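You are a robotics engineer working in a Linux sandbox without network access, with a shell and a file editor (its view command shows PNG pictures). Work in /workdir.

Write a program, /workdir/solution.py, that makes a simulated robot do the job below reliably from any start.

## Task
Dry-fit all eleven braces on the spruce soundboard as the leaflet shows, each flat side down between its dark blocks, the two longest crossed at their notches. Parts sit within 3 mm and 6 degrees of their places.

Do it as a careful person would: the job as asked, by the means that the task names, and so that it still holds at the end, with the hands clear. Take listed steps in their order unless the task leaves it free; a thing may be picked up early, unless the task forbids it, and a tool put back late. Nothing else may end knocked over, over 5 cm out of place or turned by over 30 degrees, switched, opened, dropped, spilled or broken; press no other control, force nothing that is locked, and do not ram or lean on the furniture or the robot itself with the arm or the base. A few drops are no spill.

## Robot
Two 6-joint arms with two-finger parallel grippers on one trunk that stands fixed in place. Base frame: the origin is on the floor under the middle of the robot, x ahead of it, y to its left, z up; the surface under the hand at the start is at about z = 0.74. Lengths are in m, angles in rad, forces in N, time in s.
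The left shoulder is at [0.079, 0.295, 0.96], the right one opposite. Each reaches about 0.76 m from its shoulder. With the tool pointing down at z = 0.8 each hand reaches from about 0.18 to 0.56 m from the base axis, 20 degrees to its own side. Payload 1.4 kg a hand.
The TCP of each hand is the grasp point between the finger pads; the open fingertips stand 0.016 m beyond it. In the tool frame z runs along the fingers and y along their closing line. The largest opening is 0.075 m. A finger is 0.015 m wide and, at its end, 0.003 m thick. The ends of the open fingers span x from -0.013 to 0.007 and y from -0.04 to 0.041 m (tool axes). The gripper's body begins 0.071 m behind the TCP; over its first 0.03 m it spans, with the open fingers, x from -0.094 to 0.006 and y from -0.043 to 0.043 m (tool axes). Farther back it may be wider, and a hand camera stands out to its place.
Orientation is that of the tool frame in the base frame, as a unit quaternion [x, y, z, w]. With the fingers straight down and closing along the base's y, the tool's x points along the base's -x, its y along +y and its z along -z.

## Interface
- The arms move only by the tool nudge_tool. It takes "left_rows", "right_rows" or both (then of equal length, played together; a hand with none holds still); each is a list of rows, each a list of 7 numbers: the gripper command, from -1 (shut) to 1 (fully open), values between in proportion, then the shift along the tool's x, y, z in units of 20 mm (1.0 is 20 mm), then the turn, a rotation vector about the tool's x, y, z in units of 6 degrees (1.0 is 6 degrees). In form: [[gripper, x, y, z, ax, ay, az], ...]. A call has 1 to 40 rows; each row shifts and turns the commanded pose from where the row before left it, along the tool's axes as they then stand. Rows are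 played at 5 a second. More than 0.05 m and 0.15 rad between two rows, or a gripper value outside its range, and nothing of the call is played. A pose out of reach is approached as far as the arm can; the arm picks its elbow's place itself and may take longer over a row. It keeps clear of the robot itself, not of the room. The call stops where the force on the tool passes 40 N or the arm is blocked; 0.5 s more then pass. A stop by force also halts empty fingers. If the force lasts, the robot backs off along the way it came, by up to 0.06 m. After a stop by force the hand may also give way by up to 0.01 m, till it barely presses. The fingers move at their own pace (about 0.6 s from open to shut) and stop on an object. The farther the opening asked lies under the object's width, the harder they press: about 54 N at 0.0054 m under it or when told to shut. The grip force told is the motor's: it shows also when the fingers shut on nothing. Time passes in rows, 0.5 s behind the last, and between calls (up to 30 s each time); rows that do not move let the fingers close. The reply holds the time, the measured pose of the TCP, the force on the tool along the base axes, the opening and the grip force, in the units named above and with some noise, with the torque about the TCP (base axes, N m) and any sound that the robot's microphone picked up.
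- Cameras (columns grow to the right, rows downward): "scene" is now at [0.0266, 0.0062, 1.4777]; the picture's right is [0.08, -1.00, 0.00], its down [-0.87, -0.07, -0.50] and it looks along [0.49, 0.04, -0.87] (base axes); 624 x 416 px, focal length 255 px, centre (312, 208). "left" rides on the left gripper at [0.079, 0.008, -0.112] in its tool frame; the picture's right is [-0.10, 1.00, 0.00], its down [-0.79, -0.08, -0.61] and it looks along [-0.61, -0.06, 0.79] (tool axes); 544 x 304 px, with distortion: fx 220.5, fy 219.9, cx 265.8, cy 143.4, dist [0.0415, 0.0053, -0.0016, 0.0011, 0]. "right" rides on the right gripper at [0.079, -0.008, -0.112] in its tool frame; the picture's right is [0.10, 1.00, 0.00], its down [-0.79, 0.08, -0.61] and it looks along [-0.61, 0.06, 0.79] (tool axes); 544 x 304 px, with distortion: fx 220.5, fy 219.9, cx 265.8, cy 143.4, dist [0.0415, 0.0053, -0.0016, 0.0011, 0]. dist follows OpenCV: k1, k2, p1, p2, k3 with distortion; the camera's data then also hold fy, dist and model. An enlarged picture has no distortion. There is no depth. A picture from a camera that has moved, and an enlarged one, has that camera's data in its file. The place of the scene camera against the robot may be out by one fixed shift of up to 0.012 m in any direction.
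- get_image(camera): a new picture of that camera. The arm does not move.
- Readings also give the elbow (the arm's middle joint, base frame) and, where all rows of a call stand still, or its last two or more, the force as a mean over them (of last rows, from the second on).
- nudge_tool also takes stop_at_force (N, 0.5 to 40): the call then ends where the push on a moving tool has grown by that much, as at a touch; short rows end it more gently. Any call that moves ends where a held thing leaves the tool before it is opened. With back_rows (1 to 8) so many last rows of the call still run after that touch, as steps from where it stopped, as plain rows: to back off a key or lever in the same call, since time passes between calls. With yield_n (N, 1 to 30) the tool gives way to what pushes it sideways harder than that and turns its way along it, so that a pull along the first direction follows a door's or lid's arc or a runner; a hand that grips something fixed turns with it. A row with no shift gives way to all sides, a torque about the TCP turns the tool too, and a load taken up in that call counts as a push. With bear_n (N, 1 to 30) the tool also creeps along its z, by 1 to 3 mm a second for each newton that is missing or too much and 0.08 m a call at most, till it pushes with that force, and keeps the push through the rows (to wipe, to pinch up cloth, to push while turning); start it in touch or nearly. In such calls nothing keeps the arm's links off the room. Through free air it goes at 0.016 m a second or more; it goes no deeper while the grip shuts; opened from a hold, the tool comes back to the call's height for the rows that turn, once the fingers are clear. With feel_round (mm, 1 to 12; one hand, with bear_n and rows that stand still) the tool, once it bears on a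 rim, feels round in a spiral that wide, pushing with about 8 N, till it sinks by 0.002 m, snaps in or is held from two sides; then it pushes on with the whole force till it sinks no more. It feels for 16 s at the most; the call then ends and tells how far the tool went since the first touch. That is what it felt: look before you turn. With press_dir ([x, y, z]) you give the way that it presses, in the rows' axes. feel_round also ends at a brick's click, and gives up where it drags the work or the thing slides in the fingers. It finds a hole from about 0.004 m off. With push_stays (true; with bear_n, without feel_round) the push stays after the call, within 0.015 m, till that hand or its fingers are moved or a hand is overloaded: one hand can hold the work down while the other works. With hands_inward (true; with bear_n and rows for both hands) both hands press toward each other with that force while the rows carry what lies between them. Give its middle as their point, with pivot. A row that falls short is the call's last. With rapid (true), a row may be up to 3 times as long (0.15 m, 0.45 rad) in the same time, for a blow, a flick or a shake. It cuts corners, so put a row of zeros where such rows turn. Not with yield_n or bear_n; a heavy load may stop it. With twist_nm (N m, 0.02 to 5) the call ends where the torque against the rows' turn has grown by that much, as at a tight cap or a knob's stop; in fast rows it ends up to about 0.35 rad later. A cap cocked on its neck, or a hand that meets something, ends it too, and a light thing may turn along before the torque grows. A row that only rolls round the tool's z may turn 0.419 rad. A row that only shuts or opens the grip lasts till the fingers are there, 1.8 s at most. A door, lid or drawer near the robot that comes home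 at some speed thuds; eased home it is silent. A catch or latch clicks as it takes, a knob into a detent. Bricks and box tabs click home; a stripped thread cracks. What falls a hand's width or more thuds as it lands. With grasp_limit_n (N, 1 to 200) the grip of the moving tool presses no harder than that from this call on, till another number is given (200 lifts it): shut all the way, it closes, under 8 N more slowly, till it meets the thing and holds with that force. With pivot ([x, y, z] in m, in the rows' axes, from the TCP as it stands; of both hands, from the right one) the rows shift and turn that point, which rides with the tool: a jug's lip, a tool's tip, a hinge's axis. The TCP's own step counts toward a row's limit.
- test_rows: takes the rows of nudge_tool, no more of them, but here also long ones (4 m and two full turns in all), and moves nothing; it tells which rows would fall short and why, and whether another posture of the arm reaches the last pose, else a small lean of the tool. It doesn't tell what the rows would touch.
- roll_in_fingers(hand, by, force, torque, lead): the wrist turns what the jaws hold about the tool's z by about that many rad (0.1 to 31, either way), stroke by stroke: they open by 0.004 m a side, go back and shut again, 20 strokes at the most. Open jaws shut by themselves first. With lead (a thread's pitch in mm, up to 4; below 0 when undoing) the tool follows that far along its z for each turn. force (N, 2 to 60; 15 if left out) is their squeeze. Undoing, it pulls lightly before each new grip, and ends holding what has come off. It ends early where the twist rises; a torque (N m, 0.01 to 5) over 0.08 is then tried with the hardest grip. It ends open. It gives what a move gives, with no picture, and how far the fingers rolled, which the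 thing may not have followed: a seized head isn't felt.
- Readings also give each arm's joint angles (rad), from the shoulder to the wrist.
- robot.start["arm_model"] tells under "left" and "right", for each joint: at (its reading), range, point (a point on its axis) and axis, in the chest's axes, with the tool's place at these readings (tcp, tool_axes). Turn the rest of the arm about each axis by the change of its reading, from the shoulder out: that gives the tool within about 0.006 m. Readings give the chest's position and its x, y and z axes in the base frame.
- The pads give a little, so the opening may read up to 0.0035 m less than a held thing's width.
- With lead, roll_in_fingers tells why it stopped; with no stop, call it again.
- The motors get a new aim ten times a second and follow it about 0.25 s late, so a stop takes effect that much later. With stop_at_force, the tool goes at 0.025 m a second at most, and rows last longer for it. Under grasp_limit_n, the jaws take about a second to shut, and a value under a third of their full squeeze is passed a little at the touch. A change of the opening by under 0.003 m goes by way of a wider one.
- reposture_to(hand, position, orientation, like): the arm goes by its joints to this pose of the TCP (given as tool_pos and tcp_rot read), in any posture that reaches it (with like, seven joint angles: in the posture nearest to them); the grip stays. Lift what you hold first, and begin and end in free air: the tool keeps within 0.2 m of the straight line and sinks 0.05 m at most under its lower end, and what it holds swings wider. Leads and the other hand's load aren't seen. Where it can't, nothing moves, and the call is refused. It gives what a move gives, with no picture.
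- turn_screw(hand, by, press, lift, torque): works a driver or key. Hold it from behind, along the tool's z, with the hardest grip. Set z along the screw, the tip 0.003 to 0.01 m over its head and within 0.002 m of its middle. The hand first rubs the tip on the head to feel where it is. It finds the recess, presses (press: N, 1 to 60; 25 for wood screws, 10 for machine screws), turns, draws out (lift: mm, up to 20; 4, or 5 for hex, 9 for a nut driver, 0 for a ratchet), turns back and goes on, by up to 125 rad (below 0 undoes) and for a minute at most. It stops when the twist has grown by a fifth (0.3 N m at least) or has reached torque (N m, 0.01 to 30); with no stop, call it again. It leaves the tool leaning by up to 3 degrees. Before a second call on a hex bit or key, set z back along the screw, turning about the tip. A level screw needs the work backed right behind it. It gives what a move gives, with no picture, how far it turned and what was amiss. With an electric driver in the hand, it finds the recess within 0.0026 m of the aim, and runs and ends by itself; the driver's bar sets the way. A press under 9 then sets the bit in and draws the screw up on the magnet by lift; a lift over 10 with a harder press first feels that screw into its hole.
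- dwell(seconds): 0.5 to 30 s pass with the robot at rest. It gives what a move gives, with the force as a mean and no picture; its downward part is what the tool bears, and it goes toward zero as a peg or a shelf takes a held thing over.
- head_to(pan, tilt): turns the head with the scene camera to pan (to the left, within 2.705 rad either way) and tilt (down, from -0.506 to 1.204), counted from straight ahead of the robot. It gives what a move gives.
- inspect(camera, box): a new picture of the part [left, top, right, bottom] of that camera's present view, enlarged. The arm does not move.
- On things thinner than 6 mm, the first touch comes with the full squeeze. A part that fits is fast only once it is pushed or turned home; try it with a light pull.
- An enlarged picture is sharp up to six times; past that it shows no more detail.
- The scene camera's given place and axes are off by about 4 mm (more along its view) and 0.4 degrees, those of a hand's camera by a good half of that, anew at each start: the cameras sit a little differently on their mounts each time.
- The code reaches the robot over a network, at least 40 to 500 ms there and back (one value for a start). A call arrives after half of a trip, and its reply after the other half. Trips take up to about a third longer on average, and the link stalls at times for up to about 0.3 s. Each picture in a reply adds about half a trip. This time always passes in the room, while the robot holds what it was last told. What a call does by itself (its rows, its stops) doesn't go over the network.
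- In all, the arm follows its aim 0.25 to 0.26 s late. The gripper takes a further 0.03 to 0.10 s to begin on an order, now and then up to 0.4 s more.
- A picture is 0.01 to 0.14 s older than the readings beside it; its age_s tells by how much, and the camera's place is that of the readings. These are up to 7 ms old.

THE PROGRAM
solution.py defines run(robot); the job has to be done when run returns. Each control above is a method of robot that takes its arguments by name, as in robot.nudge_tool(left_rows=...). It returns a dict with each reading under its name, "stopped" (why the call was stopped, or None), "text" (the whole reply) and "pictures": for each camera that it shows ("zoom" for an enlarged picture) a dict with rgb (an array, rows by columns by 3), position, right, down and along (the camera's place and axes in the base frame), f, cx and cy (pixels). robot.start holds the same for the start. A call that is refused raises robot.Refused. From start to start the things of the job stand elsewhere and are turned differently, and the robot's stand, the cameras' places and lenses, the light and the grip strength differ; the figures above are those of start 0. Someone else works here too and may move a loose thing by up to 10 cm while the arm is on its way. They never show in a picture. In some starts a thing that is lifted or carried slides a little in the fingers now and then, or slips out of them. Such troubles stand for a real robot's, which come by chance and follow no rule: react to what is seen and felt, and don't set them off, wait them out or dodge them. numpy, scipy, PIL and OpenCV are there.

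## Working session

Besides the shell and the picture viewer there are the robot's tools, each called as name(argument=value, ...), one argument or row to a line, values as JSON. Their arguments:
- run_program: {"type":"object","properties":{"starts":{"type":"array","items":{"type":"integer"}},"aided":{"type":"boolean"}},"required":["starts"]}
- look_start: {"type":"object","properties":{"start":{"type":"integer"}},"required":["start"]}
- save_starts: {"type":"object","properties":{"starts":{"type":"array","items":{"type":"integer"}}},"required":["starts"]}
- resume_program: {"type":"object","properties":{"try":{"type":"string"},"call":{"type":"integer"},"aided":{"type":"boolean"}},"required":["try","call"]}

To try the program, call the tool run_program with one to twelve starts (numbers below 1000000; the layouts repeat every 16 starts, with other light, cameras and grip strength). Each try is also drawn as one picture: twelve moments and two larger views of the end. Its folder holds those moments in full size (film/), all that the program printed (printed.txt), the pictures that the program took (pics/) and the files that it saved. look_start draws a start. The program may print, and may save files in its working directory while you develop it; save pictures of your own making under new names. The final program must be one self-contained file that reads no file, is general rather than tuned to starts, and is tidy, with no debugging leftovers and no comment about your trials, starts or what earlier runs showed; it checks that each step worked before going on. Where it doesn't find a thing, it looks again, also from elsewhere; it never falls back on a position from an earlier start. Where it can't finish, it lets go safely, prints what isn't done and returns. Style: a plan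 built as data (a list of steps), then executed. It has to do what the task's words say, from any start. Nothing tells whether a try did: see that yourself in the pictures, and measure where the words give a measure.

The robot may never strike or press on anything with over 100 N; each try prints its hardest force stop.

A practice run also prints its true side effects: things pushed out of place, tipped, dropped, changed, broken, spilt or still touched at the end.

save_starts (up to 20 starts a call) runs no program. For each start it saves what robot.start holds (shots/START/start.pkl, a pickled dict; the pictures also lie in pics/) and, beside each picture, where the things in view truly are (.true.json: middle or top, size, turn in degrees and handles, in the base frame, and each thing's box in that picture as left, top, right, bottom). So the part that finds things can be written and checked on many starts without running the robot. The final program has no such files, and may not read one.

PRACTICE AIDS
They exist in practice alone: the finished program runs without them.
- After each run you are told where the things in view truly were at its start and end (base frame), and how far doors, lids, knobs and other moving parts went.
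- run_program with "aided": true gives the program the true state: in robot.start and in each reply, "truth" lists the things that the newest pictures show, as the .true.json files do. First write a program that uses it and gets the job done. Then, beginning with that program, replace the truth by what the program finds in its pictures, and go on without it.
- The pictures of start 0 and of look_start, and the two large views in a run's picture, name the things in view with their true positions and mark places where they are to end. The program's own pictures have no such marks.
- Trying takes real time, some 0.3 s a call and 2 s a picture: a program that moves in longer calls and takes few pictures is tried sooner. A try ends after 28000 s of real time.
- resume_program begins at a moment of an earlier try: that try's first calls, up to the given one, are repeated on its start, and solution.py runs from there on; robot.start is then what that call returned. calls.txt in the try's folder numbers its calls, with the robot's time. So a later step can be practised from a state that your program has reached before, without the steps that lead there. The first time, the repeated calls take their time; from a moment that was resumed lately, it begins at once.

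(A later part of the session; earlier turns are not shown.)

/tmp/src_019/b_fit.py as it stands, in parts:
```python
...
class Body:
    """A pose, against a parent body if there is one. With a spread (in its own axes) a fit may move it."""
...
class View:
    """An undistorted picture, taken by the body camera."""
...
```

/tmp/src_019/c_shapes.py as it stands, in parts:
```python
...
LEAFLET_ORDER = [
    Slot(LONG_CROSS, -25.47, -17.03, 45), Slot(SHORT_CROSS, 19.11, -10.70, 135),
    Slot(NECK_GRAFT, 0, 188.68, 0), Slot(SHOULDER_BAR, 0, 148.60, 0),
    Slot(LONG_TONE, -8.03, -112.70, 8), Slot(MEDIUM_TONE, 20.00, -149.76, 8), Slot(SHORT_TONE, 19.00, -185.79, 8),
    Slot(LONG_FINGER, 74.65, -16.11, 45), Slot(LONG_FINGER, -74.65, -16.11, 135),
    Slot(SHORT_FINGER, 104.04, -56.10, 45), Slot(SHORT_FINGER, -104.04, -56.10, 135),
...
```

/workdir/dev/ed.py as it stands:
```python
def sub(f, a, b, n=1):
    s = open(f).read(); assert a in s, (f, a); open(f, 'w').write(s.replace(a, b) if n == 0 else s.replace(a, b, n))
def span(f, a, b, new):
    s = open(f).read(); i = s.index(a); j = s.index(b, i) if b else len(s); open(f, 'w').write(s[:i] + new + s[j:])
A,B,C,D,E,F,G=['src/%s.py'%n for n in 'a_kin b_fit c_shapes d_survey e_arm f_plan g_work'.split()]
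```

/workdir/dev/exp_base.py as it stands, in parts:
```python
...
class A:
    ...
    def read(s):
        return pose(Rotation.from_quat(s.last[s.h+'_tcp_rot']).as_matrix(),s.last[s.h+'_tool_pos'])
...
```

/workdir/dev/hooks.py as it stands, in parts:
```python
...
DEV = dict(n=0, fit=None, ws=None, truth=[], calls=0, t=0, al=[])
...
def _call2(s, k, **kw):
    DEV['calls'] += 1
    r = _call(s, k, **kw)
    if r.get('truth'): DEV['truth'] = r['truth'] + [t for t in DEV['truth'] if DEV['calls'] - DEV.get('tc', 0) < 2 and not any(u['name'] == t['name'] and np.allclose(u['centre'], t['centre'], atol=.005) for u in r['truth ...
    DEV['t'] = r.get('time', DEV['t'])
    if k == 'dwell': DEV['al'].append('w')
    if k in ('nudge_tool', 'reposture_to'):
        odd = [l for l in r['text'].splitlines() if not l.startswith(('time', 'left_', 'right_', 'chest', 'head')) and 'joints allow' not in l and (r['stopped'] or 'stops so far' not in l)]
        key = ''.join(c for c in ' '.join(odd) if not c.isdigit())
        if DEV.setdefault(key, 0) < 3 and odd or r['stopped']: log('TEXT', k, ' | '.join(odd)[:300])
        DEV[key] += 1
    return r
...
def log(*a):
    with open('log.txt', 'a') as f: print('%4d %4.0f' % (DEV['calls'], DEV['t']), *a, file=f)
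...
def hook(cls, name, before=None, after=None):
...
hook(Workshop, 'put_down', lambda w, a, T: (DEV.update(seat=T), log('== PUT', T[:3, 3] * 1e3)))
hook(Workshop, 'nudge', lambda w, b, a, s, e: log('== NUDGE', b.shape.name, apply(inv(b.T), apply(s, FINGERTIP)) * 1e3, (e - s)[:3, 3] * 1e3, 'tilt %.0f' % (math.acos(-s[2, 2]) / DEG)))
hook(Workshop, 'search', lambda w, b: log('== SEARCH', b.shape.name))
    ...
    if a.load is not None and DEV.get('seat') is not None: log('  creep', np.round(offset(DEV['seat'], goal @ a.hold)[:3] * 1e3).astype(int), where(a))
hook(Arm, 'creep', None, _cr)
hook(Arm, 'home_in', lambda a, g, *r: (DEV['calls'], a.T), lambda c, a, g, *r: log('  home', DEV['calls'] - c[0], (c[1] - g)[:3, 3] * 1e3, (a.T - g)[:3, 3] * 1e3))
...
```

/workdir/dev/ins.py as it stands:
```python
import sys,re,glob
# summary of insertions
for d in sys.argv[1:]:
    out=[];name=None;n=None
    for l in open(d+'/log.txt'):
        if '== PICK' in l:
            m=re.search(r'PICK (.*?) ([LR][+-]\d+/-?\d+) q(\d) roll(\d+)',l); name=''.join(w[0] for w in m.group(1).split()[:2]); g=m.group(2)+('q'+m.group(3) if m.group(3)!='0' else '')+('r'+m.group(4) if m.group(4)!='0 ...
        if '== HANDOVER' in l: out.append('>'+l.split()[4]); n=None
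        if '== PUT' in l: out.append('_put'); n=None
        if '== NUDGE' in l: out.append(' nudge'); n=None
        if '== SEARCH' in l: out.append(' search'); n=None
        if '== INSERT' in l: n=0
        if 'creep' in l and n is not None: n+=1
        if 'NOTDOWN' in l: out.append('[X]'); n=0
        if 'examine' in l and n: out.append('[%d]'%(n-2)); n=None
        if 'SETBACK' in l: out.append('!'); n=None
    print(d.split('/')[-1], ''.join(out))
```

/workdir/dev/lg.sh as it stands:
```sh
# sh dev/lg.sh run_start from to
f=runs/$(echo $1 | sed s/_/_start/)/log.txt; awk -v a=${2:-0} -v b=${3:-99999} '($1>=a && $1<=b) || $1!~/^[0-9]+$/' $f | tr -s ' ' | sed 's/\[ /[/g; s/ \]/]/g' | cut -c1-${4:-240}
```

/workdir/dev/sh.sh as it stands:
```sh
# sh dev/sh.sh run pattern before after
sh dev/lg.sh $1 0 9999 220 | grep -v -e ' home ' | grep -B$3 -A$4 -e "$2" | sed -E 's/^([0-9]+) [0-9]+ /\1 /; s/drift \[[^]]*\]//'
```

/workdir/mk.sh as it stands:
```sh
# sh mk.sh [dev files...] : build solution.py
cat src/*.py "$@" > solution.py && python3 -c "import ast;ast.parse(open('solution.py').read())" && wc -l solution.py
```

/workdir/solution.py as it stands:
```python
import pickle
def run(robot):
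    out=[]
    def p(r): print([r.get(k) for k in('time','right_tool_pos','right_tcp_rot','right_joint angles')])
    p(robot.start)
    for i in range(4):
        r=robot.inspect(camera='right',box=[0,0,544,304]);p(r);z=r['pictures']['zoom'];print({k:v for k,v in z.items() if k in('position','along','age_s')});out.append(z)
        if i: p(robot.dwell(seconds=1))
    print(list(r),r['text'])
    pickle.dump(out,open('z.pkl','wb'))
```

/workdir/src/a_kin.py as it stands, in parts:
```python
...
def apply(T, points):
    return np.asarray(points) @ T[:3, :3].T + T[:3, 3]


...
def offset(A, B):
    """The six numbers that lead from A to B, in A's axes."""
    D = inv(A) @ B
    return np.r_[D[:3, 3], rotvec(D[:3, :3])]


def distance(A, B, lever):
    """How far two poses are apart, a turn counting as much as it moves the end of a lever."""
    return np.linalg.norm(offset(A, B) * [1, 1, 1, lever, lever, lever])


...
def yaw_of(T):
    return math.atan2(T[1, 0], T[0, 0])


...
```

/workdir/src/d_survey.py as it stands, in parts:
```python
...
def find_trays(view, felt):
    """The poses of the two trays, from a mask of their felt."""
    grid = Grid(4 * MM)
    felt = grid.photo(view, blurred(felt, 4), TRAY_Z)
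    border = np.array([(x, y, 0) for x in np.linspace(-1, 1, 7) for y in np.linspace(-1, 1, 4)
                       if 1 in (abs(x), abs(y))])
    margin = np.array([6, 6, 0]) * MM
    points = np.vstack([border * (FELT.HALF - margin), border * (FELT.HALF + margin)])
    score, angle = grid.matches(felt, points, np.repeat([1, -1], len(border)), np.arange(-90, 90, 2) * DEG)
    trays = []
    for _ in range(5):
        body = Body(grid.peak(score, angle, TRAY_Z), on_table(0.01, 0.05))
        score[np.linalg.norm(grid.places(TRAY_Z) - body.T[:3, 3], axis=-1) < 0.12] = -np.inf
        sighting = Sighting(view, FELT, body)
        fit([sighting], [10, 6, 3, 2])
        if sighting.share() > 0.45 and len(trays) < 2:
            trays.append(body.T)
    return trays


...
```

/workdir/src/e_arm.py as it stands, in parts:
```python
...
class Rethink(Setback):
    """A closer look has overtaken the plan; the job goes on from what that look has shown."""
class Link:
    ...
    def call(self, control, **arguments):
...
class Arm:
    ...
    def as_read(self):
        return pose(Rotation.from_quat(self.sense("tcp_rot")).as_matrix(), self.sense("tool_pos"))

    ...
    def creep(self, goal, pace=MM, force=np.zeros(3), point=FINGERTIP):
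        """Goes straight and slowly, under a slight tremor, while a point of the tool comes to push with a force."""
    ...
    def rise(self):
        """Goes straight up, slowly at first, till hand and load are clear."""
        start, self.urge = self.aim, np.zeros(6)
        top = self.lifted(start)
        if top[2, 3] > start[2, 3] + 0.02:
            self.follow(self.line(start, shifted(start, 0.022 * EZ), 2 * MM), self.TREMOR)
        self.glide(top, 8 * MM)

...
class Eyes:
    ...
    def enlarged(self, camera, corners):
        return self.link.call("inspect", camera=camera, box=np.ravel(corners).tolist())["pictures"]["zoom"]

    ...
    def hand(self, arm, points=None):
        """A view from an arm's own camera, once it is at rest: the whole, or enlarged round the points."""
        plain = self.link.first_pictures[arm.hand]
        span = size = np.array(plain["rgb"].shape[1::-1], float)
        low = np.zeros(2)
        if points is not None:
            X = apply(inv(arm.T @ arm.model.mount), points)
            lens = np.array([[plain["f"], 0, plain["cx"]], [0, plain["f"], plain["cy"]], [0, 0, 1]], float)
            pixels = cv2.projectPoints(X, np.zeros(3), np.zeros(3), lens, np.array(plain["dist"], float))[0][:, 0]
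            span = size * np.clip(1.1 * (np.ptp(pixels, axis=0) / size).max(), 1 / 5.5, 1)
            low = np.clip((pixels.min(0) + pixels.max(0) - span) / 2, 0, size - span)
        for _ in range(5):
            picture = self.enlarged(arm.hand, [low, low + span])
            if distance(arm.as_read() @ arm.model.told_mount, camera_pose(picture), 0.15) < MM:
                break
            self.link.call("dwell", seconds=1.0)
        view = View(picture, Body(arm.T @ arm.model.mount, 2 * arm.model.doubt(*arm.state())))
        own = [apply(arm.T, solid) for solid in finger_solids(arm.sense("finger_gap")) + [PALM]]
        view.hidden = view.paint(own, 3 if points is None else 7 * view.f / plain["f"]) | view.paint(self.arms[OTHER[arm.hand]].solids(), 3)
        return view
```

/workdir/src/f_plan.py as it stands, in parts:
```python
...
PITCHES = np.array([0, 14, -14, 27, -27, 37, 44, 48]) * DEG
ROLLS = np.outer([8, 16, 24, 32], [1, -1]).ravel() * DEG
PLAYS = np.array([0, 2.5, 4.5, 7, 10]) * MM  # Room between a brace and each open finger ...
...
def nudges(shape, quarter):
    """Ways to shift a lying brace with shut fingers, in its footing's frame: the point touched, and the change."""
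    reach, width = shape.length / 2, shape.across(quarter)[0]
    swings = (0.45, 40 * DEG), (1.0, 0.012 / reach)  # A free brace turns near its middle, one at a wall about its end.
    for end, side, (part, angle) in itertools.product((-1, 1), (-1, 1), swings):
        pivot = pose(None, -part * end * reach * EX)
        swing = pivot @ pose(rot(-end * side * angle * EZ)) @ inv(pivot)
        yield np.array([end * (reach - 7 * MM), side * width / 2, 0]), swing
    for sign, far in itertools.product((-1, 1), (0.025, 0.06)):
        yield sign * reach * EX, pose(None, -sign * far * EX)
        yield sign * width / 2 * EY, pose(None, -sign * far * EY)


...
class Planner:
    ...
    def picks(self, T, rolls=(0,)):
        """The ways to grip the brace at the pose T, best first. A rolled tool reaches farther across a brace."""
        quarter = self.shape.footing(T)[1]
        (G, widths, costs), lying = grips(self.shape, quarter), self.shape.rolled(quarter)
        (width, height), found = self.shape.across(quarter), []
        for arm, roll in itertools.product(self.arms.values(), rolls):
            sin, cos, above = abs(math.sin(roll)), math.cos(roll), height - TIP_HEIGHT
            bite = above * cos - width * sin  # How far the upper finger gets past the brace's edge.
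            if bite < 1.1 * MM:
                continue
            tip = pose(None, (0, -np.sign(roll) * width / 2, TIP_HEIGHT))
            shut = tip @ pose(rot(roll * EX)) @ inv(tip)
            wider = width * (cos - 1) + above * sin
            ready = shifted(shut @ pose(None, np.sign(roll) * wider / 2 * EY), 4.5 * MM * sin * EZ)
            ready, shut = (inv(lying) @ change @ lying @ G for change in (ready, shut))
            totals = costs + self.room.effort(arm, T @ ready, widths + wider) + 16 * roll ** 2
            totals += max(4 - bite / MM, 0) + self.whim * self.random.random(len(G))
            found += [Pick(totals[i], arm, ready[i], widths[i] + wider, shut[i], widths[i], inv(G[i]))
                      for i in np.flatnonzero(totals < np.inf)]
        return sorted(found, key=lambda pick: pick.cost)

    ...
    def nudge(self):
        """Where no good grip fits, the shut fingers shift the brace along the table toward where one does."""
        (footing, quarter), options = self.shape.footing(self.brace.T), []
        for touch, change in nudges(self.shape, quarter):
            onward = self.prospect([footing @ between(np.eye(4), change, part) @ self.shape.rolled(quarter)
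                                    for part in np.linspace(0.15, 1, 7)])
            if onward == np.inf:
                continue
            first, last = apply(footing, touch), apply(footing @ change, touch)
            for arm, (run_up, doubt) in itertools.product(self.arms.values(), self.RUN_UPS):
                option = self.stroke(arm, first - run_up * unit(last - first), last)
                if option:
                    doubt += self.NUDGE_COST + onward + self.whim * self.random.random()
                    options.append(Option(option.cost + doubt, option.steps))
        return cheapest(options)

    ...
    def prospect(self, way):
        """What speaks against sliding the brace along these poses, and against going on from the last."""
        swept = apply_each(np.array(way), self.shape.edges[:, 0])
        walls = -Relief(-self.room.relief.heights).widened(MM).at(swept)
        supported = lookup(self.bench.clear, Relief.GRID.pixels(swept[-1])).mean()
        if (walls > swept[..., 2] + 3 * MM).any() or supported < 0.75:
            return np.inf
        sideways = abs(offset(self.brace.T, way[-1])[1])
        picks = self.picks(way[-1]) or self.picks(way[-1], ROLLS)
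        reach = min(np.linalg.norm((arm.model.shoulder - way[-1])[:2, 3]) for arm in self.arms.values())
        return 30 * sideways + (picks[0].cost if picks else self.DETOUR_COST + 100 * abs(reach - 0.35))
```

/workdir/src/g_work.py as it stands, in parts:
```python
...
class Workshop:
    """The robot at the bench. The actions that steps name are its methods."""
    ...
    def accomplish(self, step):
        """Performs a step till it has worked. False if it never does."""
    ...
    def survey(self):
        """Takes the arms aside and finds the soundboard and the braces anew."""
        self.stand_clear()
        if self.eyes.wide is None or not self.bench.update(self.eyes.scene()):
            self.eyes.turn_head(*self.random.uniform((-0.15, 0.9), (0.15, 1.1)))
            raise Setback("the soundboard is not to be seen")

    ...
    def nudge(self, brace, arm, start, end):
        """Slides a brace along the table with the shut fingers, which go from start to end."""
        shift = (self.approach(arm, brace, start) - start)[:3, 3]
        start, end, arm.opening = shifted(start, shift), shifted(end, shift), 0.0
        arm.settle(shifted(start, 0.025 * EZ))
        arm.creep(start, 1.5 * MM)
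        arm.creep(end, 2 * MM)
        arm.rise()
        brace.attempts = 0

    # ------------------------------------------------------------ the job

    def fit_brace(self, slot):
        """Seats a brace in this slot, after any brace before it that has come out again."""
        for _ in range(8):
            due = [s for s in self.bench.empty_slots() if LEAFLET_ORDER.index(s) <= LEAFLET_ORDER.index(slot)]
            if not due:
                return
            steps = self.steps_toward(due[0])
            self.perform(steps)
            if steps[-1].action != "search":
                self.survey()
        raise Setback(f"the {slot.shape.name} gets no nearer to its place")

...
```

```bash
cd /workdir && cat > dev/only.py <<'E'

ONLY = [6]
def _run(robot):
    w = Workshop(robot)
    LEAFLET_ORDER[:] = [LEAFLET_ORDER[i] for i in ONLY] + [s for i, s in enumerate(LEAFLET_ORDER) if i not in ONLY]
    plan = [Step("get_ready", ())] + [Step("calibrate", (a,)) for a in w.arms.values()] + [Step("fit_brace", (s,)) for s in LEAFLET_ORDER[:len(ONLY)]]
    Workshop.TRIES = 5
    print(all(w.accomplish(s) for s in plan))
E
sed -n 110,200p src/c_shapes.py; sh mk.sh dev/hooks.py dev/only.py
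```

```text
        return [soundboard @ self.local @ pose(rot(turn * EZ)) for turn in turns]

    def blocks(self):
        """The sections of the dark blocks round the slot's ends. A finger brace's inner end has no end block."""
        outline = np.array([(0, 0), (4.5, 0), (4.5, 4.8), (1.6, 4.8), (0, 2.9)]) * MM
        finger = self.shape in (LONG_FINGER, SHORT_FINGER)
        reach, half = self.shape.length / 2, self.shape.width / 2 + (0.8 if finger else 0.55) * MM
        placed = []
        for end in (-1, 1):
            inner, outer = (-12.6 * MM, -3.5 * MM) if finger and end < 0 else (-9.4 * MM, 5.2 * MM)
            if outer > 0:
                placed.append((-end * 90, (end * (reach + 0.8 * MM), 0, 0), 2 * half))
            for side in (-1, 1):
                placed.append((90 - side * 90, (end * (reach + (inner + outer) / 2), side * half, 0), outer - inner))
        return [apply(self.local @ pose(rot(angle * DEG * EZ), at), prism(outline, length))
                for angle, at, length in placed]


LEAFLET_ORDER = [
    Slot(LONG_CROSS, -25.47, -17.03, 45), Slot(SHORT_CROSS, 19.11, -10.70, 135),
    Slot(NECK_GRAFT, 0, 188.68, 0), Slot(SHOULDER_BAR, 0, 148.60, 0),
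    Slot(LONG_TONE, -8.03, -112.70, 8), Slot(MEDIUM_TONE, 20.00, -149.76, 8), Slot(SHORT_TONE, 19.00, -185.79, 8),
    Slot(LONG_FINGER, 74.65, -16.11, 45), Slot(LONG_FINGER, -74.65, -16.11, 135),
    Slot(SHORT_FINGER, 104.04, -56.10, 45), Slot(SHORT_FINGER, -104.04, -56.10, 135),
]


class BlocksShape(Shape):
    """The dark blocks, by which the soundboard is known."""
    SMEAR = (0,)

    def __init__(self):
        blocks = [block for slot in LEAFLET_ORDER for block in slot.blocks()]
        super().__init__([block.reshape(-1, 3) for block in blocks],
                         np.vstack([loft_edges(block, 2.5 * MM) for block in blocks]))
        self.middles = np.array([solid.mean(0) for solid in self.solids])

    @staticmethod
    def blobs(view):
        red, green = view.rgb[..., 0], view.rgb[..., 1]
        around = cv2.morphologyEx(green, cv2.MORPH_CLOSE, np.ones((21, 21)))
        dark = (green < 0.55 * around) & (around > 50) & (red > 1.2 * green) & (view.hidden == 0)
        return blurred(dark, 2.5) - blurred(dark, 10)

    @staticmethod
    def edge_strength(colours, lit, crease):
        green = colours[..., 1]
        rise = (green[:, 4:-2] - green[:, 2:-4]) / (0.12 * (green.max(1, keepdims=True) + 10))
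        return rise * (green[:, :-6] < 0.75 * green[:, 6:])


class FeltShape(Shape):
    """The felt of a brace board (a tray, for short), inside its wooden rim."""
    HALF, RIM = np.array([156, 69, 0]) * MM, np.array([4, 4, 0]) * MM

    def __init__(self):
        x, y, _ = self.HALF
        sections = prism([(-y, -0.1 * MM), (y, -0.1 * MM), (y, 0), (-y, 0)], 2 * x)
        super().__init__([sections.reshape(-1, 3)], loft_edges(sections, 4 * MM))

    @staticmethod
    def edge_strength(colours, lit, crease):
        red, warm = colours[..., 0], warmth(colours)
        return (red[:, 4:-2] - red[:, 2:-4]) / 15 * (warm[:, 6:] > warm[:, :-6] + 0.1)


def pegs(holders):
    """The middles of a tray's pegs, for holders given as (brace, x, y) in mm."""
    return np.array([[x * MM + end * (shape.length / 2 - 9 * MM), y * MM + side * (shape.width / 2 + 3 * MM), 3.5 * MM]
                     for shape, x, y in holders for end in (-1, 1) for side in (-1, 1)])


def mirrored(half, z=0.0):
    """A closed outline on the soundboard from its one half, given in mm."""
    return np.array([(x, y, z) for x, y in half] + [(-x, y, z) for x, y in half[::-1]]) * MM


BLOCKS, FELT = BlocksShape(), FeltShape()
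PEG_PATTERNS = [
    pegs([(LONG_CROSS, 0, -48), (SHOULDER_BAR, 52, 0), (SHORT_FINGER, -115, 0), (LONG_FINGER, -112, 48),
          (LONG_FINGER, -10, 48), (SHORT_TONE, 93, 48)]),
    pegs([(SHORT_CROSS, 0, 48), (LONG_TONE, 62, 0), (SHORT_FINGER, -105, 0), (NECK_GRAFT, -88, -48),
          (MEDIUM_TONE, 81, -48)]),
]
SOUNDBOARD_OUTLINE = mirrored([
    (42, 224), (77, 219), (98, 208), (114, 185), (120, 152), (117, 120), (109, 85), (105, 52), (110, 20), (125, -10),
    (142, -40), (158, -80), (165, -120), (157, -155), (132, -188), (92, -210), (47, -221), (12, -225)])
BRIDGE_PLATE = mirrored([(41, -40), (77, -76)], z=2)
SOUNDHOLE = mirrored([(40 * math.sin(a), 88 + 40 * math.cos(a)) for a in np.linspace(0, math.pi, 13)], z=-2.5)
2465 solution.py
```

run_program(
  starts=[5,21,37,53],
  aided=true,
)

```text
start 5: the program ran to its end; ended at 565 s after 250 calls; force stops 0; side effects: none; picture: runs/022_start5/film.png
truly, at the start (base frame, m): long cross brace middle [0.5, 0.389, 0.758], turned 0.0 degrees; thick shoulder bar middle [0.39, 0.534, 0.748], turned -9.0 degrees; short finger brace middle [0.373, 0.437, 0.756], turned -178.0 degrees; short tone bar middle [0.766, 0.442, 0.746], turned -77.0 degrees; long finger brace middle [0.478, 0.472, 0.756], turned 22.0 degrees; long finger brace middle [0.388, 0.485, 0.756], turned 0.0 degrees; short cross brace middle [0.505, -0.198, 0.758], turned 2.0 degrees; long tone bar middle [0.694, -0.244, 0.755], turned -20.0 degrees; short finger brace middle [0.394, -0.228, 0.756], turned 175.0 degrees; medium tone bar middle [0.434, -0.366, 0.753], turned -66.0 degrees; flat neck graft middle [0.572, -0.334, 0.75], turned 171.0 degrees; grey brace board middle [0.5, 0.437, 0.747], turned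 -90.0 degrees; black brace board middle [0.507, -0.246, 0.747], turned -88.0 degrees
truly, at the end (base frame, m): long cross brace middle [0.5, 0.389, 0.758], turned 0.0 degrees; thick shoulder bar middle [0.39, 0.534, 0.748], turned -9.0 degrees; short finger brace middle [0.373, 0.437, 0.756], turned -178.0 degrees; short tone bar middle [0.524, -0.086, 0.766], turned 8.0 degrees; long finger brace middle [0.478, 0.472, 0.756], turned 22.0 degrees; long finger brace middle [0.388, 0.485, 0.756], turned 0.0 degrees; short cross brace middle [0.505, -0.198, 0.758], turned 2.0 degrees; long tone bar middle [0.694, -0.244, 0.755], turned -20.0 degrees; short finger brace middle [0.394, -0.228, 0.756], turned 175.0 degrees; medium tone bar middle [0.434, -0.366, 0.753], turned -66.0 degrees; flat neck graft middle [0.572, -0.334, 0.75], turned 171.0 degrees; grey brace board middle [0.5, 0.437, 0.747], turned -90.0 degrees
True
end 559.5 real 342 cpu 40

start 21: the program ran to its end; ended at 636 s after 299 calls; force stops 0; side effects: none; picture: runs/022_start21/film.png
truly, at the start (base frame, m): long cross brace middle [0.5, 0.389, 0.758], turned 0.0 degrees; thick shoulder bar middle [0.39, 0.534, 0.748], turned -9.0 degrees; short finger brace middle [0.373, 0.437, 0.756], turned -178.0 degrees; short tone bar middle [0.765, 0.442, 0.746], turned -77.0 degrees; long finger brace middle [0.478, 0.472, 0.756], turned 22.0 degrees; long finger brace middle [0.388, 0.485, 0.756], turned 0.0 degrees; short cross brace middle [0.505, -0.198, 0.758], turned 2.0 degrees; long tone bar middle [0.695, -0.244, 0.755], turned -20.0 degrees; short finger brace middle [0.394, -0.228, 0.756], turned 175.0 degrees; medium tone bar middle [0.434, -0.366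, 0.753], turned -66.0 degrees; flat neck graft middle [0.573, -0.334, 0.75], turned 171.0 degrees; grey brace board middle [0.5, 0.437, 0.747], turned -90.0 degrees; spruce soundboard middle [0.505, 0.1, 0.752], turned -90.0 degrees; black brace board middle [0.507, -0.246, 0.747], turned -88.0 degrees
truly, at the end (base frame, m): long cross brace middle [0.5, 0.389, 0.758], turned 0.0 degrees; thick shoulder bar middle [0.39, 0.534, 0.748], turned -9.0 degrees; short finger brace middle [0.373, 0.437, 0.756], turned -178.0 degrees; short tone bar middle [0.524, -0.086, 0.766], turned -172.0 degrees; long finger brace middle [0.478, 0.472, 0.756], turned 22.0 degrees; long finger brace middle [0.388, 0.485, 0.756], turned 0.0 degrees; short cross brace middle [0.505, -0.198, 0.758], turned 2.0 degrees; long tone bar middle [0.695, -0.244, 0.755], turned -20.0 degrees; short finger brace middle [0.394, -0.228, 0.756], turned 175.0 degrees; medium tone bar middle [0.434, -0.366, 0.753], turned -66.0 degrees; flat neck graft middle [0.573, -0.334, 0.75], turned 171.0 degrees; grey brace board middle [0.5, 0.437, 0.747], turned -90.0 degrees
True
end 629.5 real 377 cpu 38

start 37: the program ran to its end; ended at 622 s after 312 calls; force stops 0; side effects: none; picture: runs/022_start37/film.png
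truly, at the start (base frame, m): long cross brace middle [0.5, 0.389, 0.758], turned 0.0 degrees; thick shoulder bar middle [0.39, 0.534, 0.748], turned -9.0 degrees; short finger brace middle [0.373, 0.437, 0.756], turned -178.0 degrees; short tone bar middle [0.766, 0.442, 0.746], turned -77.0 degrees; long finger brace middle [0.478, 0.472, 0.756], turned 22.0 degrees; long finger brace middle [0.388, 0.485, 0.756], turned 0.0 degrees; short cross brace middle [0.505, -0.198, 0.758], turned 2.0 degrees; long tone bar middle [0.694, -0.244, 0.755], turned -20.0 degrees; short finger brace middle [0.394, -0.228, 0.756], turned 175.0 degrees; medium tone bar middle [0.434, -0.366, 0.753], turned -66.0 degrees; flat neck graft middle [0.572, -0.334, 0.75], turned 171.0 degrees; grey brace board middle [0.5, 0.437, 0.747], turned -90.0 degrees; spruce soundboard middle [0.505, 0.1, 0.752], turned -90.0 degrees; black brace board middle [0.507, -0.246, 0.747], turned -88.0 degrees
truly, at the end (base frame, m): long cross brace middle [0.5, 0.389, 0.758], turned 0.0 degrees; thick shoulder bar middle [0.39, 0.534, 0.748], turned -9.0 degrees; short finger brace middle [0.373, 0.437, 0.756], turned -178.0 degrees; short tone bar middle [0.524, -0.086, 0.766], turned -172.0 degrees; long finger brace middle [0.478, 0.472, 0.756], turned 22.0 degrees; long finger brace middle [0.388, 0.485, 0.756], turned 0.0 degrees; short cross brace middle [0.505, -0.198, 0.758], turned 2.0 degrees; long tone bar middle [0.694, -0.244, 0.755], turned -20.0 degrees; short finger brace middle [0.394, -0.228, 0.756], turned 175.0 degrees; medium tone bar middle [0.434, -0.366, 0.753], turned -66.0 degrees; flat neck graft middle [0.572, -0.334, 0.75], turned 171.0 degrees; grey brace board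 middle [0.5, 0.437, 0.747], turned -90.0 degrees
setback: the short tone bar lies otherwise than it seemed
setback: the short tone bar lies otherwise than it seemed
True
end 618.1 real 372 cpu 47

start 53: the program ran to its end; ended at 1266 s after 557 calls; force stops 0; side effects: none; picture: runs/022_start53/film.png
truly, at the start (base frame, m): long cross brace middle [0.5, 0.389, 0.758], turned 0.0 degrees; thick shoulder bar middle [0.39, 0.534, 0.748], turned -9.0 degrees; short finger brace middle [0.373, 0.437, 0.756], turned -178.0 degrees; short tone bar middle [0.766, 0.442, 0.746], turned -77.0 degrees; long finger brace middle [0.478, 0.472, 0.756], turned 22.0 degrees; long finger brace middle [0.388, 0.485, 0.756], turned 0.0 degrees; short cross brace middle [0.505, -0.198, 0.758], turned 2.0 degrees; long tone bar middle [0.694, -0.244, 0.755], turned -20.0 degrees; short finger brace middle [0.394, -0.228, 0.756], turned 175.0 degrees; medium tone bar middle [0.434, -0.366, 0.753], turned -66.0 degrees; flat neck graft middle [0.572, -0.334, 0.75], turned 171.0 degrees; spruce soundboard middle [0.505, 0.1, 0.752], turned -90.0 degrees; grey brace board middle [0.5, 0.437, 0.747], turned -90.0 degrees; black brace board middle [0.507, -0.246, 0.747], turned -88.0 degrees
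truly, at the end (base frame, m): long cross brace middle [0.5, 0.389, 0.758], turned 0.0 degrees; thick shoulder bar middle [0.39, 0.534, 0.748], turned -9.0 degrees; short finger brace middle [0.373, 0.437, 0.756], turned -178.0 degrees; short tone bar middle [0.623, 0.158, 0.759], turned -142.0 degrees; long finger brace middle [0.478, 0.472, 0.756], turned 22.0 degrees; long finger brace middle [0.388, 0.485, 0.756], turned 0.0 degrees; short cross brace middle [0.505, -0.198, 0.758], turned 2.0 degrees; long tone bar middle [0.694, -0.244, 0.755], turned -20.0 degrees; short finger brace middle [0.394, -0.228, 0.756], turned 175.0 degrees; medium tone bar middle [0.434, -0.366, 0.753], turned -66.0 degrees; flat neck graft middle [0.572, -0.334, 0.75], turned 171.0 degrees; spruce soundboard middle [0.505, 0.1, 0.752], turned -90.0 degrees; bracing leaflet middle [0.842, 0.083, 0.873], turned -76.0 degrees; grey brace board middle [0.5, 0.437, 0.747], turned -90.0 degrees; black brace board middle [0.507, -0.246, 0.747], turned -88.0 degrees
setback: stopped in row 3 (left hand): the held thing left the tool; the commanded pose is now the measured one
setback: the short tone bar gets no nearer to its place
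setback: stopped in row 2 (left hand): the held thing left the tool; the commanded pose is now the measured one
setback: stopped in row 38 (left hand): the held thing left the tool; the commanded pose is now the measured one
setback: the chosen grip on the short tone bar does not fit
False
end 1265.7 real 725 cpu 115
```

```bash
cd /workdir && rm -rf runs/022_*/pics runs/020* runs/021*; python3 dev/ins.py runs/022_*; for s in 5 21 37; do sh dev/lg.sh 022_$s 0 9999 170 | grep -e == -e calib -e 'examine' -e close| sed -E 's/^([0-9]+) [0-9]+ /\1 /' | head -12; echo; done; sh dev/lg.sh 022_53 0 9999 170 | grep -v -e home -e survey| sed -E 's/^([0-9]+) [0-9]+ /\1 /'
```

```text
022_start21  nudge st:L+0/14r32_put st:R-0/14[0]
022_start37  nudge nudge nudge! nudge nudge! st:L-3/44r24[0]
022_start5  nudge nudge st:L+22/14r24_put st:R+0/14[0]
022_start53  nudge st:L-3/14r32! nudge nudge nudge nudge nudge nudge nudge nudge nudge nudge nudge nudge nudge st:L-6/44q1r16! nudge st:L-6/44q1r16>R+28/37! st:L-9/48q1!
 74 143 calib left 12 [0.4 0.3 0.3 1.1 1.6 0.8]
 113 235 calib right 12 [0.3 0.4 0.5 2.1 1.1 1.]
 113 235 == NUDGE short tone bar [-49.9 15.9 5.] [-48.8 -30.9 2.3] tilt 58
 119 257 examine w,w,w,w,w,w,w,w,w,w,w,w,w,w,97%68,0%0,0%0 116/116 113/116 116/118 0.87 moved [0.4 -0.7 -1.2 0.8 1.4] roll 2 cam [0.5 -0.1 0.3] TRUE d[8 4 2] t0(2)
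 136 297 == NUDGE short tone bar [51.3 20.7 3.1] [-65.1 4.1 0.3] tilt 44
 142 321 examine 98%109,0%0,80%8 116/116 116/116 99/99 0.94 moved [0.6 -0.9 -1.6 1.3 1.7] roll 3 cam [0.5 -0.1 0.4] TRUE d[-2 2 2] t0(3)
 157 356 == PICK short tone bar L+22/14 q0 roll24 c4.0 [681.6 428.7 740.]
 169 390 examine 98%103,0%0,w,w,w,0%0 94/95 99/102 117/120 0.87 moved [0.4 -0.2 -0.5 0.6 0.7] roll 1 cam [0.3 0.2 0.4] TRUE d[9 4 1] t0(1)
 178 414 close: off [-2.6 -4.6 -1.] gap 6.2 of 7.0 F 23.9
 180 420 == PUT [335. 60. 740.]
 202 463 == PICK short tone bar R+0/14 q0 roll0 c0.1 [334.3 60.6 740.]
 209 484 examine 97%293,98%220,w,96%288 120/120 110/115 103/120 0.85 moved [0.1 -0.2 -0.1 0.2 0.3] roll -1 cam [-0.3 0.4 -0.1] TRUE d[8 3 1] t0(1)

 68 136 calib left 12 [0.3 0.5 0.4 1.4 1.2 0.7]
 154 299 calib right 12 [0.5 0.4 0.4 1.6 1.9 0.8]
 154 299 == NUDGE short tone bar [-49.9 16. 5.] [-48.9 -30.8 2.3] tilt 58
 160 325 examine w,w,w,w,w,w,w,w,w,w,w,w,w,w,w,w,w,w,w,w,w,w,w,w,w,w,w,w,w,w,w,w,w,w,w,w,w,96%50,0%0,0%0 116/116 113/116 118/118 0.85 moved [0.8 -1.5 -2.4 1.8 2.6] roll 2
 177 367 == PICK short tone bar L+0/14 q0 roll32 c5.8 [717. 425.7 740.]
 184 397 examine 98%101,0%0,w,95%38 116/116 114/116 118/120 0.93 moved [0.3 -0.5 -0.9 0.7 1.3] roll 2 cam [1.2 -0.5 0.2] TRUE d[1 -1 1] t0(3)
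 192 422 close: off [-0.5 4.9 -3.] gap 5.9 of 7.0 F 23.6
 194 428 == PUT [335. 60. 740.]
 225 486 == PICK short tone bar R-0/14 q0 roll0 c0.1 [333.1 59.9 740.]
 248 534 examine 96%340,w,w,w,w,w,95%261,w,w,w,w,w,97%308 120/120 96/103 83/109 0.78 moved [0. -0.2 0. 0.7 0.2] roll 0 cam [0.2 -0.1 0.2] TRUE d[-2 1 1] t0(1)
 256 556 close: off [1.4 0.5 0.8] gap 6.2 of 7.0 F 23.7
 258 561 == INSERT

 71 131 calib left 12 [0.3 0.3 0.3 1. 1.1 1.1]
 159 275 calib right 12 [0.2 0.4 0.3 1.8 1.2 1.2]
 159 275 == NUDGE short tone bar [-49.9 16. 5.] [-48.7 -31.1 2.3] tilt 58
 173 307 examine w,w,w,w,w,w,w,w,w,w,w,w,w,w,w,w,w,w,w,w,w,w,w,w,w,w,w,w,w,w,w,w,w,w,w,w,w,w,w,w,97%76,0%0,w,w,w,w,0%0 116/116 116/116 117/118 0.86 moved [0.4 -0.2 -1. 0.
 190 347 == NUDGE short tone bar [-51.3 20.7 3.2] [-55.3 -33. 0.6] tilt 43
 208 383 examine 98%99,w,w,0%0,w,w,w,w,w,0%0 116/116 117/118 57/63 0.85 moved [0.4 -0.6 -0.7 0.9 1.3] roll 3 cam [0.7 -0.1 0.1] TRUE d[1 -1 2] t0(3)
 223 417 == NUDGE short tone bar [71. -0.8 6.5] [3.1 -77.9 -0.2] tilt 29
 230 439 examine 98%108,0%0,w,0%0 68/70 69/71 77/86 0.80 moved [0. -2.4 -2.9 4.1 2.4] roll -90 cam [0.4 -0.4 0.1] TRUE d[11 1 1] t0(0)
 234 444 == NUDGE short tone bar [71. 0. 4.4] [4.5 -77.2 0.3] tilt 38
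 239 457 examine 98%110,0%0,0%0 70/73 65/67 18/22 0.80 moved [0.1 -0.2 0.2 -0.4 0.3] roll 0 cam [0. -0.1 -0.1] TRUE d[11 1 1] t0(1)
 256 499 == NUDGE short tone bar [-71. 0.8 6.5] [1.4 -78. -0.5] tilt 30
 261 520 examine 99%140,0%0,0%0 116/118 115/116 97/102 0.91 moved [0.3 2.4 1.6 2.3 2.9] roll 91 cam [0.3 -0.7 0.6] TRUE d[11 0 2] t0(1)

 51 100 calib left 12 [0.3 0.4 0.3 1.9 1.4 1.]
 104 193 calib right 12 [0.3 0.6 0.6 2.7 1.4 1.3]
 104 193 == NUDGE short tone bar [-49.9 15.9 5.] [-48.7 -31.1 2.3] tilt 58
 112 212 examine w,w,w,w,w,w,w,w,w,w,97%62,w,0%0,0%0 116/116 113/116 117/118 0.86 moved [0.3 -0.2 -0.8 0.4 1.1] roll 2 cam [0.5 -0.2 0.1] TRUE d[2 3 1] t0(2)
 129 250 == PICK short tone bar L-3/14 q0 roll32 c5.8 [716.8 429.5 740.]
 135 273 examine 98%105,0%0,92%22 116/118 116/116 119/120 0.92 moved [0.3 -0.1 -0.6 0.6 1.3] roll 3 cam [0.6 -0.6 -0.9] TRUE d[2 3 1] t0(3)
 142 293 TEXT nudge_tool stopped in row 3 (left hand): the held thing left the tool; the commanded pose is now the measured one
 142 293 SETBACK stopped in row 3 (left hand): the held thing left the tool; the commanded pose is now the measured one
 142 293 close: off [-1.6 4.9 -2.3] gap 0.0 of 7.0 F 0.0
 157 308 == NUDGE short tone bar [50.5 -0.4 30.4] [-61.8 12.4 2.1] tilt 49
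 163 330 examine 98%103,0%0,0%0 118/118 114/116 94/94 0.89 moved [0.2 -0.4 -0.3 -0.2 -0.1] roll 0 cam [0.2 -0.2 0.] TRUE d[3 3 1] t90(90)
 180 369 == NUDGE short tone bar [50.6 0.7 -17.4] [58.5 -30.7 -0.1] tilt 50
 186 389 examine 98%99,0%0,0%0 118/118 114/114 41/42 0.94 moved [-0.6 0.9 0.8 -0.4 -0.4] roll 1 cam [0.2 -0.3 -0.1] TRUE d[2 3 1] t90(91)
 203 428 == NUDGE short tone bar [50.6 0.1 -17.5] [58.7 -30.3 -0.7] tilt 49
 209 447 examine 98%98,0%0,0%0 118/118 114/114 64/66 0.95 moved [-0. 0.1 0.1 0.3 0.2] roll 0 cam [0.3 -0.3 0.] TRUE d[2 2 1] t90(91)
 225 484 == NUDGE short tone bar [50.6 0.7 -17.5] [57.5 -32.4 -1.2] tilt 50
 231 503 examine 98%99,0%0,0%0 118/118 113/116 54/56 0.90 moved [-0.4 0.6 0.6 -0.2 -0.3] roll -0 cam [0.1 -0.2 -0.1] TRUE d[2 2 2] t90(91)
 248 542 == NUDGE short tone bar [50.6 0.1 -17.5] [58. -31.7 -1.] tilt 49
 258 566 examine 98%99,0%0,w,w,0%0 118/118 113/116 69/70 0.91 moved [0.1 -0.1 -0. 0.3 0.1] roll 1 cam [0.1 -0.3 0.] TRUE d[2 2 2] t90(91)
 275 604 == NUDGE short tone bar [50.6 0.7 -17.5] [57.9 -31.7 -1.7] tilt 50
 280 620 examine 98%98,0%0,0%0 118/118 114/114 35/38 0.95 moved [-0.1 0.2 0.1 -0.1 -0.1] roll -0 cam [0.5 -0.3 0.2] TRUE d[1 2 2] t90(91)
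 297 658 == NUDGE short tone bar [50.6 0.1 -17.5] [57.9 -31.8 -1.1] tilt 49
 303 677 examine 98%100,0%0,0%0 118/118 115/116 68/68 0.90 moved [0.5 -0.6 -0.5 0.8 0.5] roll 0 cam [0.5 -0.1 0.4] TRUE d[2 3 1] t90(91)
 320 716 == NUDGE short tone bar [50.6 0.7 -17.5] [57.2 -32.9 -1.3] tilt 50
 326 734 examine 98%99,0%0,0%0 117/118 114/116 42/46 0.87 moved [-0.3 0.5 0.4 0. -0.1] roll 1 cam [0.5 -0.2 0.4] TRUE d[2 2 2] t90(92)
 355 778 == NUDGE short tone bar [50.6 0.7 -17.5] [56.7 -33.8 -1.9] tilt 50
 361 796 examine 98%98,0%0,0%0 118/118 113/114 47/48 0.91 moved [0.1 0. 0.1 0.3 -0.1] roll -0 cam [0.2 -0. 0.2] TRUE d[2 2 2] t90(92)
 378 835 == NUDGE short tone bar [50.6 0.7 -17.5] [56.9 -33.4 -1.7] tilt 50
 384 853 examine 98%101,0%0,0%0 118/118 113/116 41/45 0.86 moved [-0. 0.1 0.2 0.1 0.2] roll 0 cam [0.6 -0.2 0.4] TRUE d[1 2 2] t90(92)
 401 892 == NUDGE short tone bar [50.6 0.7 -17.6] [56.6 -34. -2.2] tilt 50
 407 911 examine 98%98,0%0,0%0 118/118 114/116 48/55 0.88 moved [0.2 -0.2 -0.2 0.2 0.1] roll -1 cam [0.2 -0.2 -0.] TRUE d[2 3 2] t90(91)
 423 949 == NUDGE short tone bar [49.3 0.1 -12.6] [51.5 -32.8 -1.] tilt 49
 429 970 examine 98%99,0%0,0%0 118/118 110/116 47/73 0.83 moved [0.6 -0.6 -0.4 0.7 0.7] roll 0 cam [-0.2 0. -0.] TRUE d[3 3 1] t90(91)
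 445 1008 == NUDGE short tone bar [-46.8 -0.1 30.9] [-35.6 15.5 1.5] tilt 36
 450 1026 examine 98%99,0%0,0%0 118/118 113/116 95/95 0.90 moved [-0.5 0.7 0.6 -0.2 -0.1] roll 0 cam [0.4 -0.3 0.1] TRUE d[2 2 2] t90(92)
 466 1061 == PICK short tone bar L-6/44 q1 roll16 c5.0 [695.7 458.3 743.4]
 472 1082 examine 98%98,90%18,0%0 118/118 113/114 60/69 0.87 moved [-1.2 1.4 1.2 -0.4 -0.4] roll 1 cam [-0.2 0.1 0.2] TRUE d[2 2 2] t90(91)
 480 1101 TEXT nudge_tool stopped in row 2 (left hand): the held thing left the tool; the commanded pose is now the measured one
 480 1101 SETBACK stopped in row 2 (left hand): the held thing left the tool; the commanded pose is now the measured one
 480 1101 close: off [-1.7 -0.3 -1.5] gap 0.0 of 13.0 F 8.6
 496 1121 == NUDGE short tone bar [-46.8 -0.8 31.] [-37.2 15.5 0.1] tilt 34
 504 1144 examine 98%100,0%0,w,0%0 118/118 117/118 103/106 0.91 moved [-0.7 1.1 1. -0.4 -0.1] roll 2 cam [0.4 -0.2 0.1] TRUE d[8 0 1] t90(92)
 520 1178 == PICK short tone bar L-6/44 q1 roll16 c5.3 [677.2 473.2 743.4]
 528 1203 examine 97%71,0%0,w,0%0 104/105 92/94 59/69 0.85 moved [-1.1 1.3 1.2 -0.4 -0.5] roll 1 cam [-0.1 0.1 0.1] TRUE d[2 3 2] t90(91)
 533 1218 close: off [-1.4 -1.3 -0.] gap 11.8 of 13.0 F 22.7
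 535 1223 == HANDOVER R+28/37 q0 roll0 c0.0 [504. 108.2 807.]
 536 1231 TEXT nudge_tool stopped in row 38 (left hand): the held thing left the tool; the commanded pose is now the measured one
 536 1231 SETBACK stopped in row 38 (left hand): the held thing left the tool; the commanded pose is now the measured one
 551 1245 == PICK short tone bar L-9/48 q1 roll0 c1.6 [624. 166.2 757.9]
 557 1266 examine 99%417,95%169,98%183 117/118 85/108 113/116 0.81 moved [-1.7 1.4 1.3 -0.2 0.2] roll 9 cam [0.2 0.3 -0.1] TRUE d[4 2 0] t103(98)
 557 1266 SETBACK the chosen grip on the short tone bar does not fit
```

```bash
cd /workdir && cat > /tmp/e.py <<'E'
exec(open('dev/ed.py').read())
span(E,'''        for _ in range(5):
            picture = self.enlarged''','''        view = View(picture, Body(arm.T @ arm.model.mount''','''        for _ in range(6):
            before, picture = arm.as_read(), self.enlarged(arm.hand, [low, low + span])
            self.link.call("dwell", seconds=0.5)
            if distance(before, arm.as_read(), 0.1) < MM:
                break
''')
sub(F,'[8, 16, 24, 32]','[8, 16, 24, 32, 40]')
sub(F,'+ 16 * roll ** 2','+ abs(2 * roll) + (3 * roll) ** 4')
sub(F,'totals += max(4 - bite / MM, 0) +','totals += max(4 - bite / MM, 0) ** 3 +')
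span(F,'''        sideways = abs(offset(self.brace.T, way[-1])[1])''',None,'''        picks = self.picks(way[-1]) or self.picks(way[-1], ROLLS)
        risk_of_toppling = 20 * abs(offset(self.brace.T, way[-1])[1])
        farther = self.remoteness(way[-1]) - self.remoteness(self.brace.T)
        return risk_of_toppling + 50 * farther + min(picks[0].cost if picks else np.inf, self.DETOUR_COST)

    def remoteness(self, T):
        """How far a pose lies outside the ring round a shoulder in which an arm works with ease."""
        reaches = [np.linalg.norm((arm.model.shoulder - T)[:2, 3]) for arm in self.arms.values()]
        return min(max(reach - 0.52, 0.28 - reach, 0) for reach in reaches)
''')
sub(F,'doubt += self.NUDGE_COST + onward + self.whim * self.random.random()','doubt += self.NUDGE_COST + onward + (self.whim + 2 * self.brace.attempts) * chance')
sub(F,'''            first, last = apply(footing, touch), apply(footing @ change, touch)
''','''            first, last, chance = apply(footing, touch), apply(footing @ change, touch), self.random.random()
''')
sub(F,'end * (reach - 7 * MM)','end * (reach - 10 * MM)')
span(G,'''        arm.creep(start, 1.5 * MM)''','''    # ------------------------------------------------------------ the job''','''        arm.creep(start, 1.5 * MM, -self.BEARING / 3 * EZ)
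        arm.creep(end, 2 * MM, -self.BEARING / 3 * EZ)
        arm.rise()
        before = brace.T
        self.survey()
        if brace.T is not None and distance(before, brace.T, brace.shape.length / 2) < 5 * MM:
            brace.attempts += 1
            raise Rethink(f"the {brace.shape.name} did not shift")
        brace.attempts = 0

''')
sub(G,'if steps[-1].action != "search":','if steps[-1].action in ("insert", "put_down"):')
sub('dev/hooks.py',"    if k == 'dwell': DEV['al'].append('w')\n","    if k == 'inspect' and DEV.get('last') == kw and DEV.get('lk') == 'dwell': DEV['al'].append('w')\n    if k != 'dwell': DEV['last'] = kw\n    DEV['lk'] = k\n")
sub('dev/hooks.py',"hook(Arm, 'creep', None, _cr)","    if a.load is None and a.opening == 0: log('  tip', (apply(a.T, FINGERTIP) - apply(goal, FINGERTIP)) * 1e3)\nhook(Arm, 'creep', None, _cr)")
sub('dev/hooks.py',"(e - s)[:3, 3] * 1e3,","(e - s)[:2, 3] * 1e3, 'at', b.T[:2, 3] * 1e3, 'yaw %.0f' % (yaw_of(b.T) / DEG),")
E
python3 /tmp/e.py; python3 dev/t9.py 5 8 11 7; sh mk.sh dev/hooks.py; rm -rf /tmp/src_023; cp -r src /tmp/src_023
```

```text
5 12s 0:L+0/0 1:R+0/0>L+9/27 2:R+3/14>L+3/0 3:L+0/0 4:R-10/48 5:R-16/14 6:NUDGE[ 53.   0.   0.] tilt57>(13.9)NUDGE[ 53.   0.   0.] tilt55>(13.8)NUDGE[ 43.    3.5   0. ] tilt57>(12.3)L+25/48 roll24(5.6) 7:L-0/44 8:L+3/14 9:R+7/44 10:L+7/14
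8 16s 0:L+0/0 1:R+9/37 2:R-3/0>L+3/0 3:L-6/0 4:NUDGE[-75.   -7.5   0. ] tilt0>(4.3)R+19/0=HO(0.49,-0.01)=L-14/44(5.0) 5:R+0/27 6:L+0/27>R-0/14 7:L-3/14>R-0/37 8:L+0/14 9:R-4/27 10:L+4/27
11 17s 0:L+54/44=HO(0.50,-0.09)=R-18/44(5.6) 1:R+42/0 2:R+0/37 3:L+0/14 4:R+0/27 roll24(4.3) 5:R-8/37 6:L+0/0>R+3/0 7:L+0/0>R+0/27 8:L+0/27 9:R+0/27 10:L+0/27
7 16s 0:L+0/0 1:L+76/48(4.4) 2:R+3/0>L-3/0 3:L+0/14 4:R+0/14 5:R+0/14 6:L-16/48 roll16(3.4) 7:L+0/0>R-0/37 8:L+9/14=HO(0.52,0.05)=R-16/37(6.2) 9:R+0/0>R+0/37 10:L+0/0
2470 solution.py
```

```bash
cd /workdir && cat > /tmp/e.py <<'E'
exec(open('dev/ed.py').read())
sub(F,'''        return risk_of_toppling + 50 * farther + min(picks[0].cost if picks else np.inf, self.DETOUR_COST)
''','''        onward = min(picks[0].cost if picks else np.inf, 2 * self.DETOUR_COST + 150 * farther)
        return risk_of_toppling + 40 * farther + onward
''')
E
python3 /tmp/e.py; python3 dev/t9.py 5; sh mk.sh dev/hooks.py; rm -rf /tmp/src_023; cp -r src /tmp/src_023
```

```text
5 8s 0:L+0/0 1:R+0/0>L+9/27 2:R+3/14>L+3/0 3:L+0/0 4:R-10/48 5:R-16/14 6:NUDGE[ 0.   3.5  0. ] tilt57>(15.1)NUDGE[ 43.    3.5   0. ] tilt44>(6.0)L+16/37 roll16 7:L-0/44 8:L+3/14 9:R+7/44 10:L+7/14
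2471 solution.py
```

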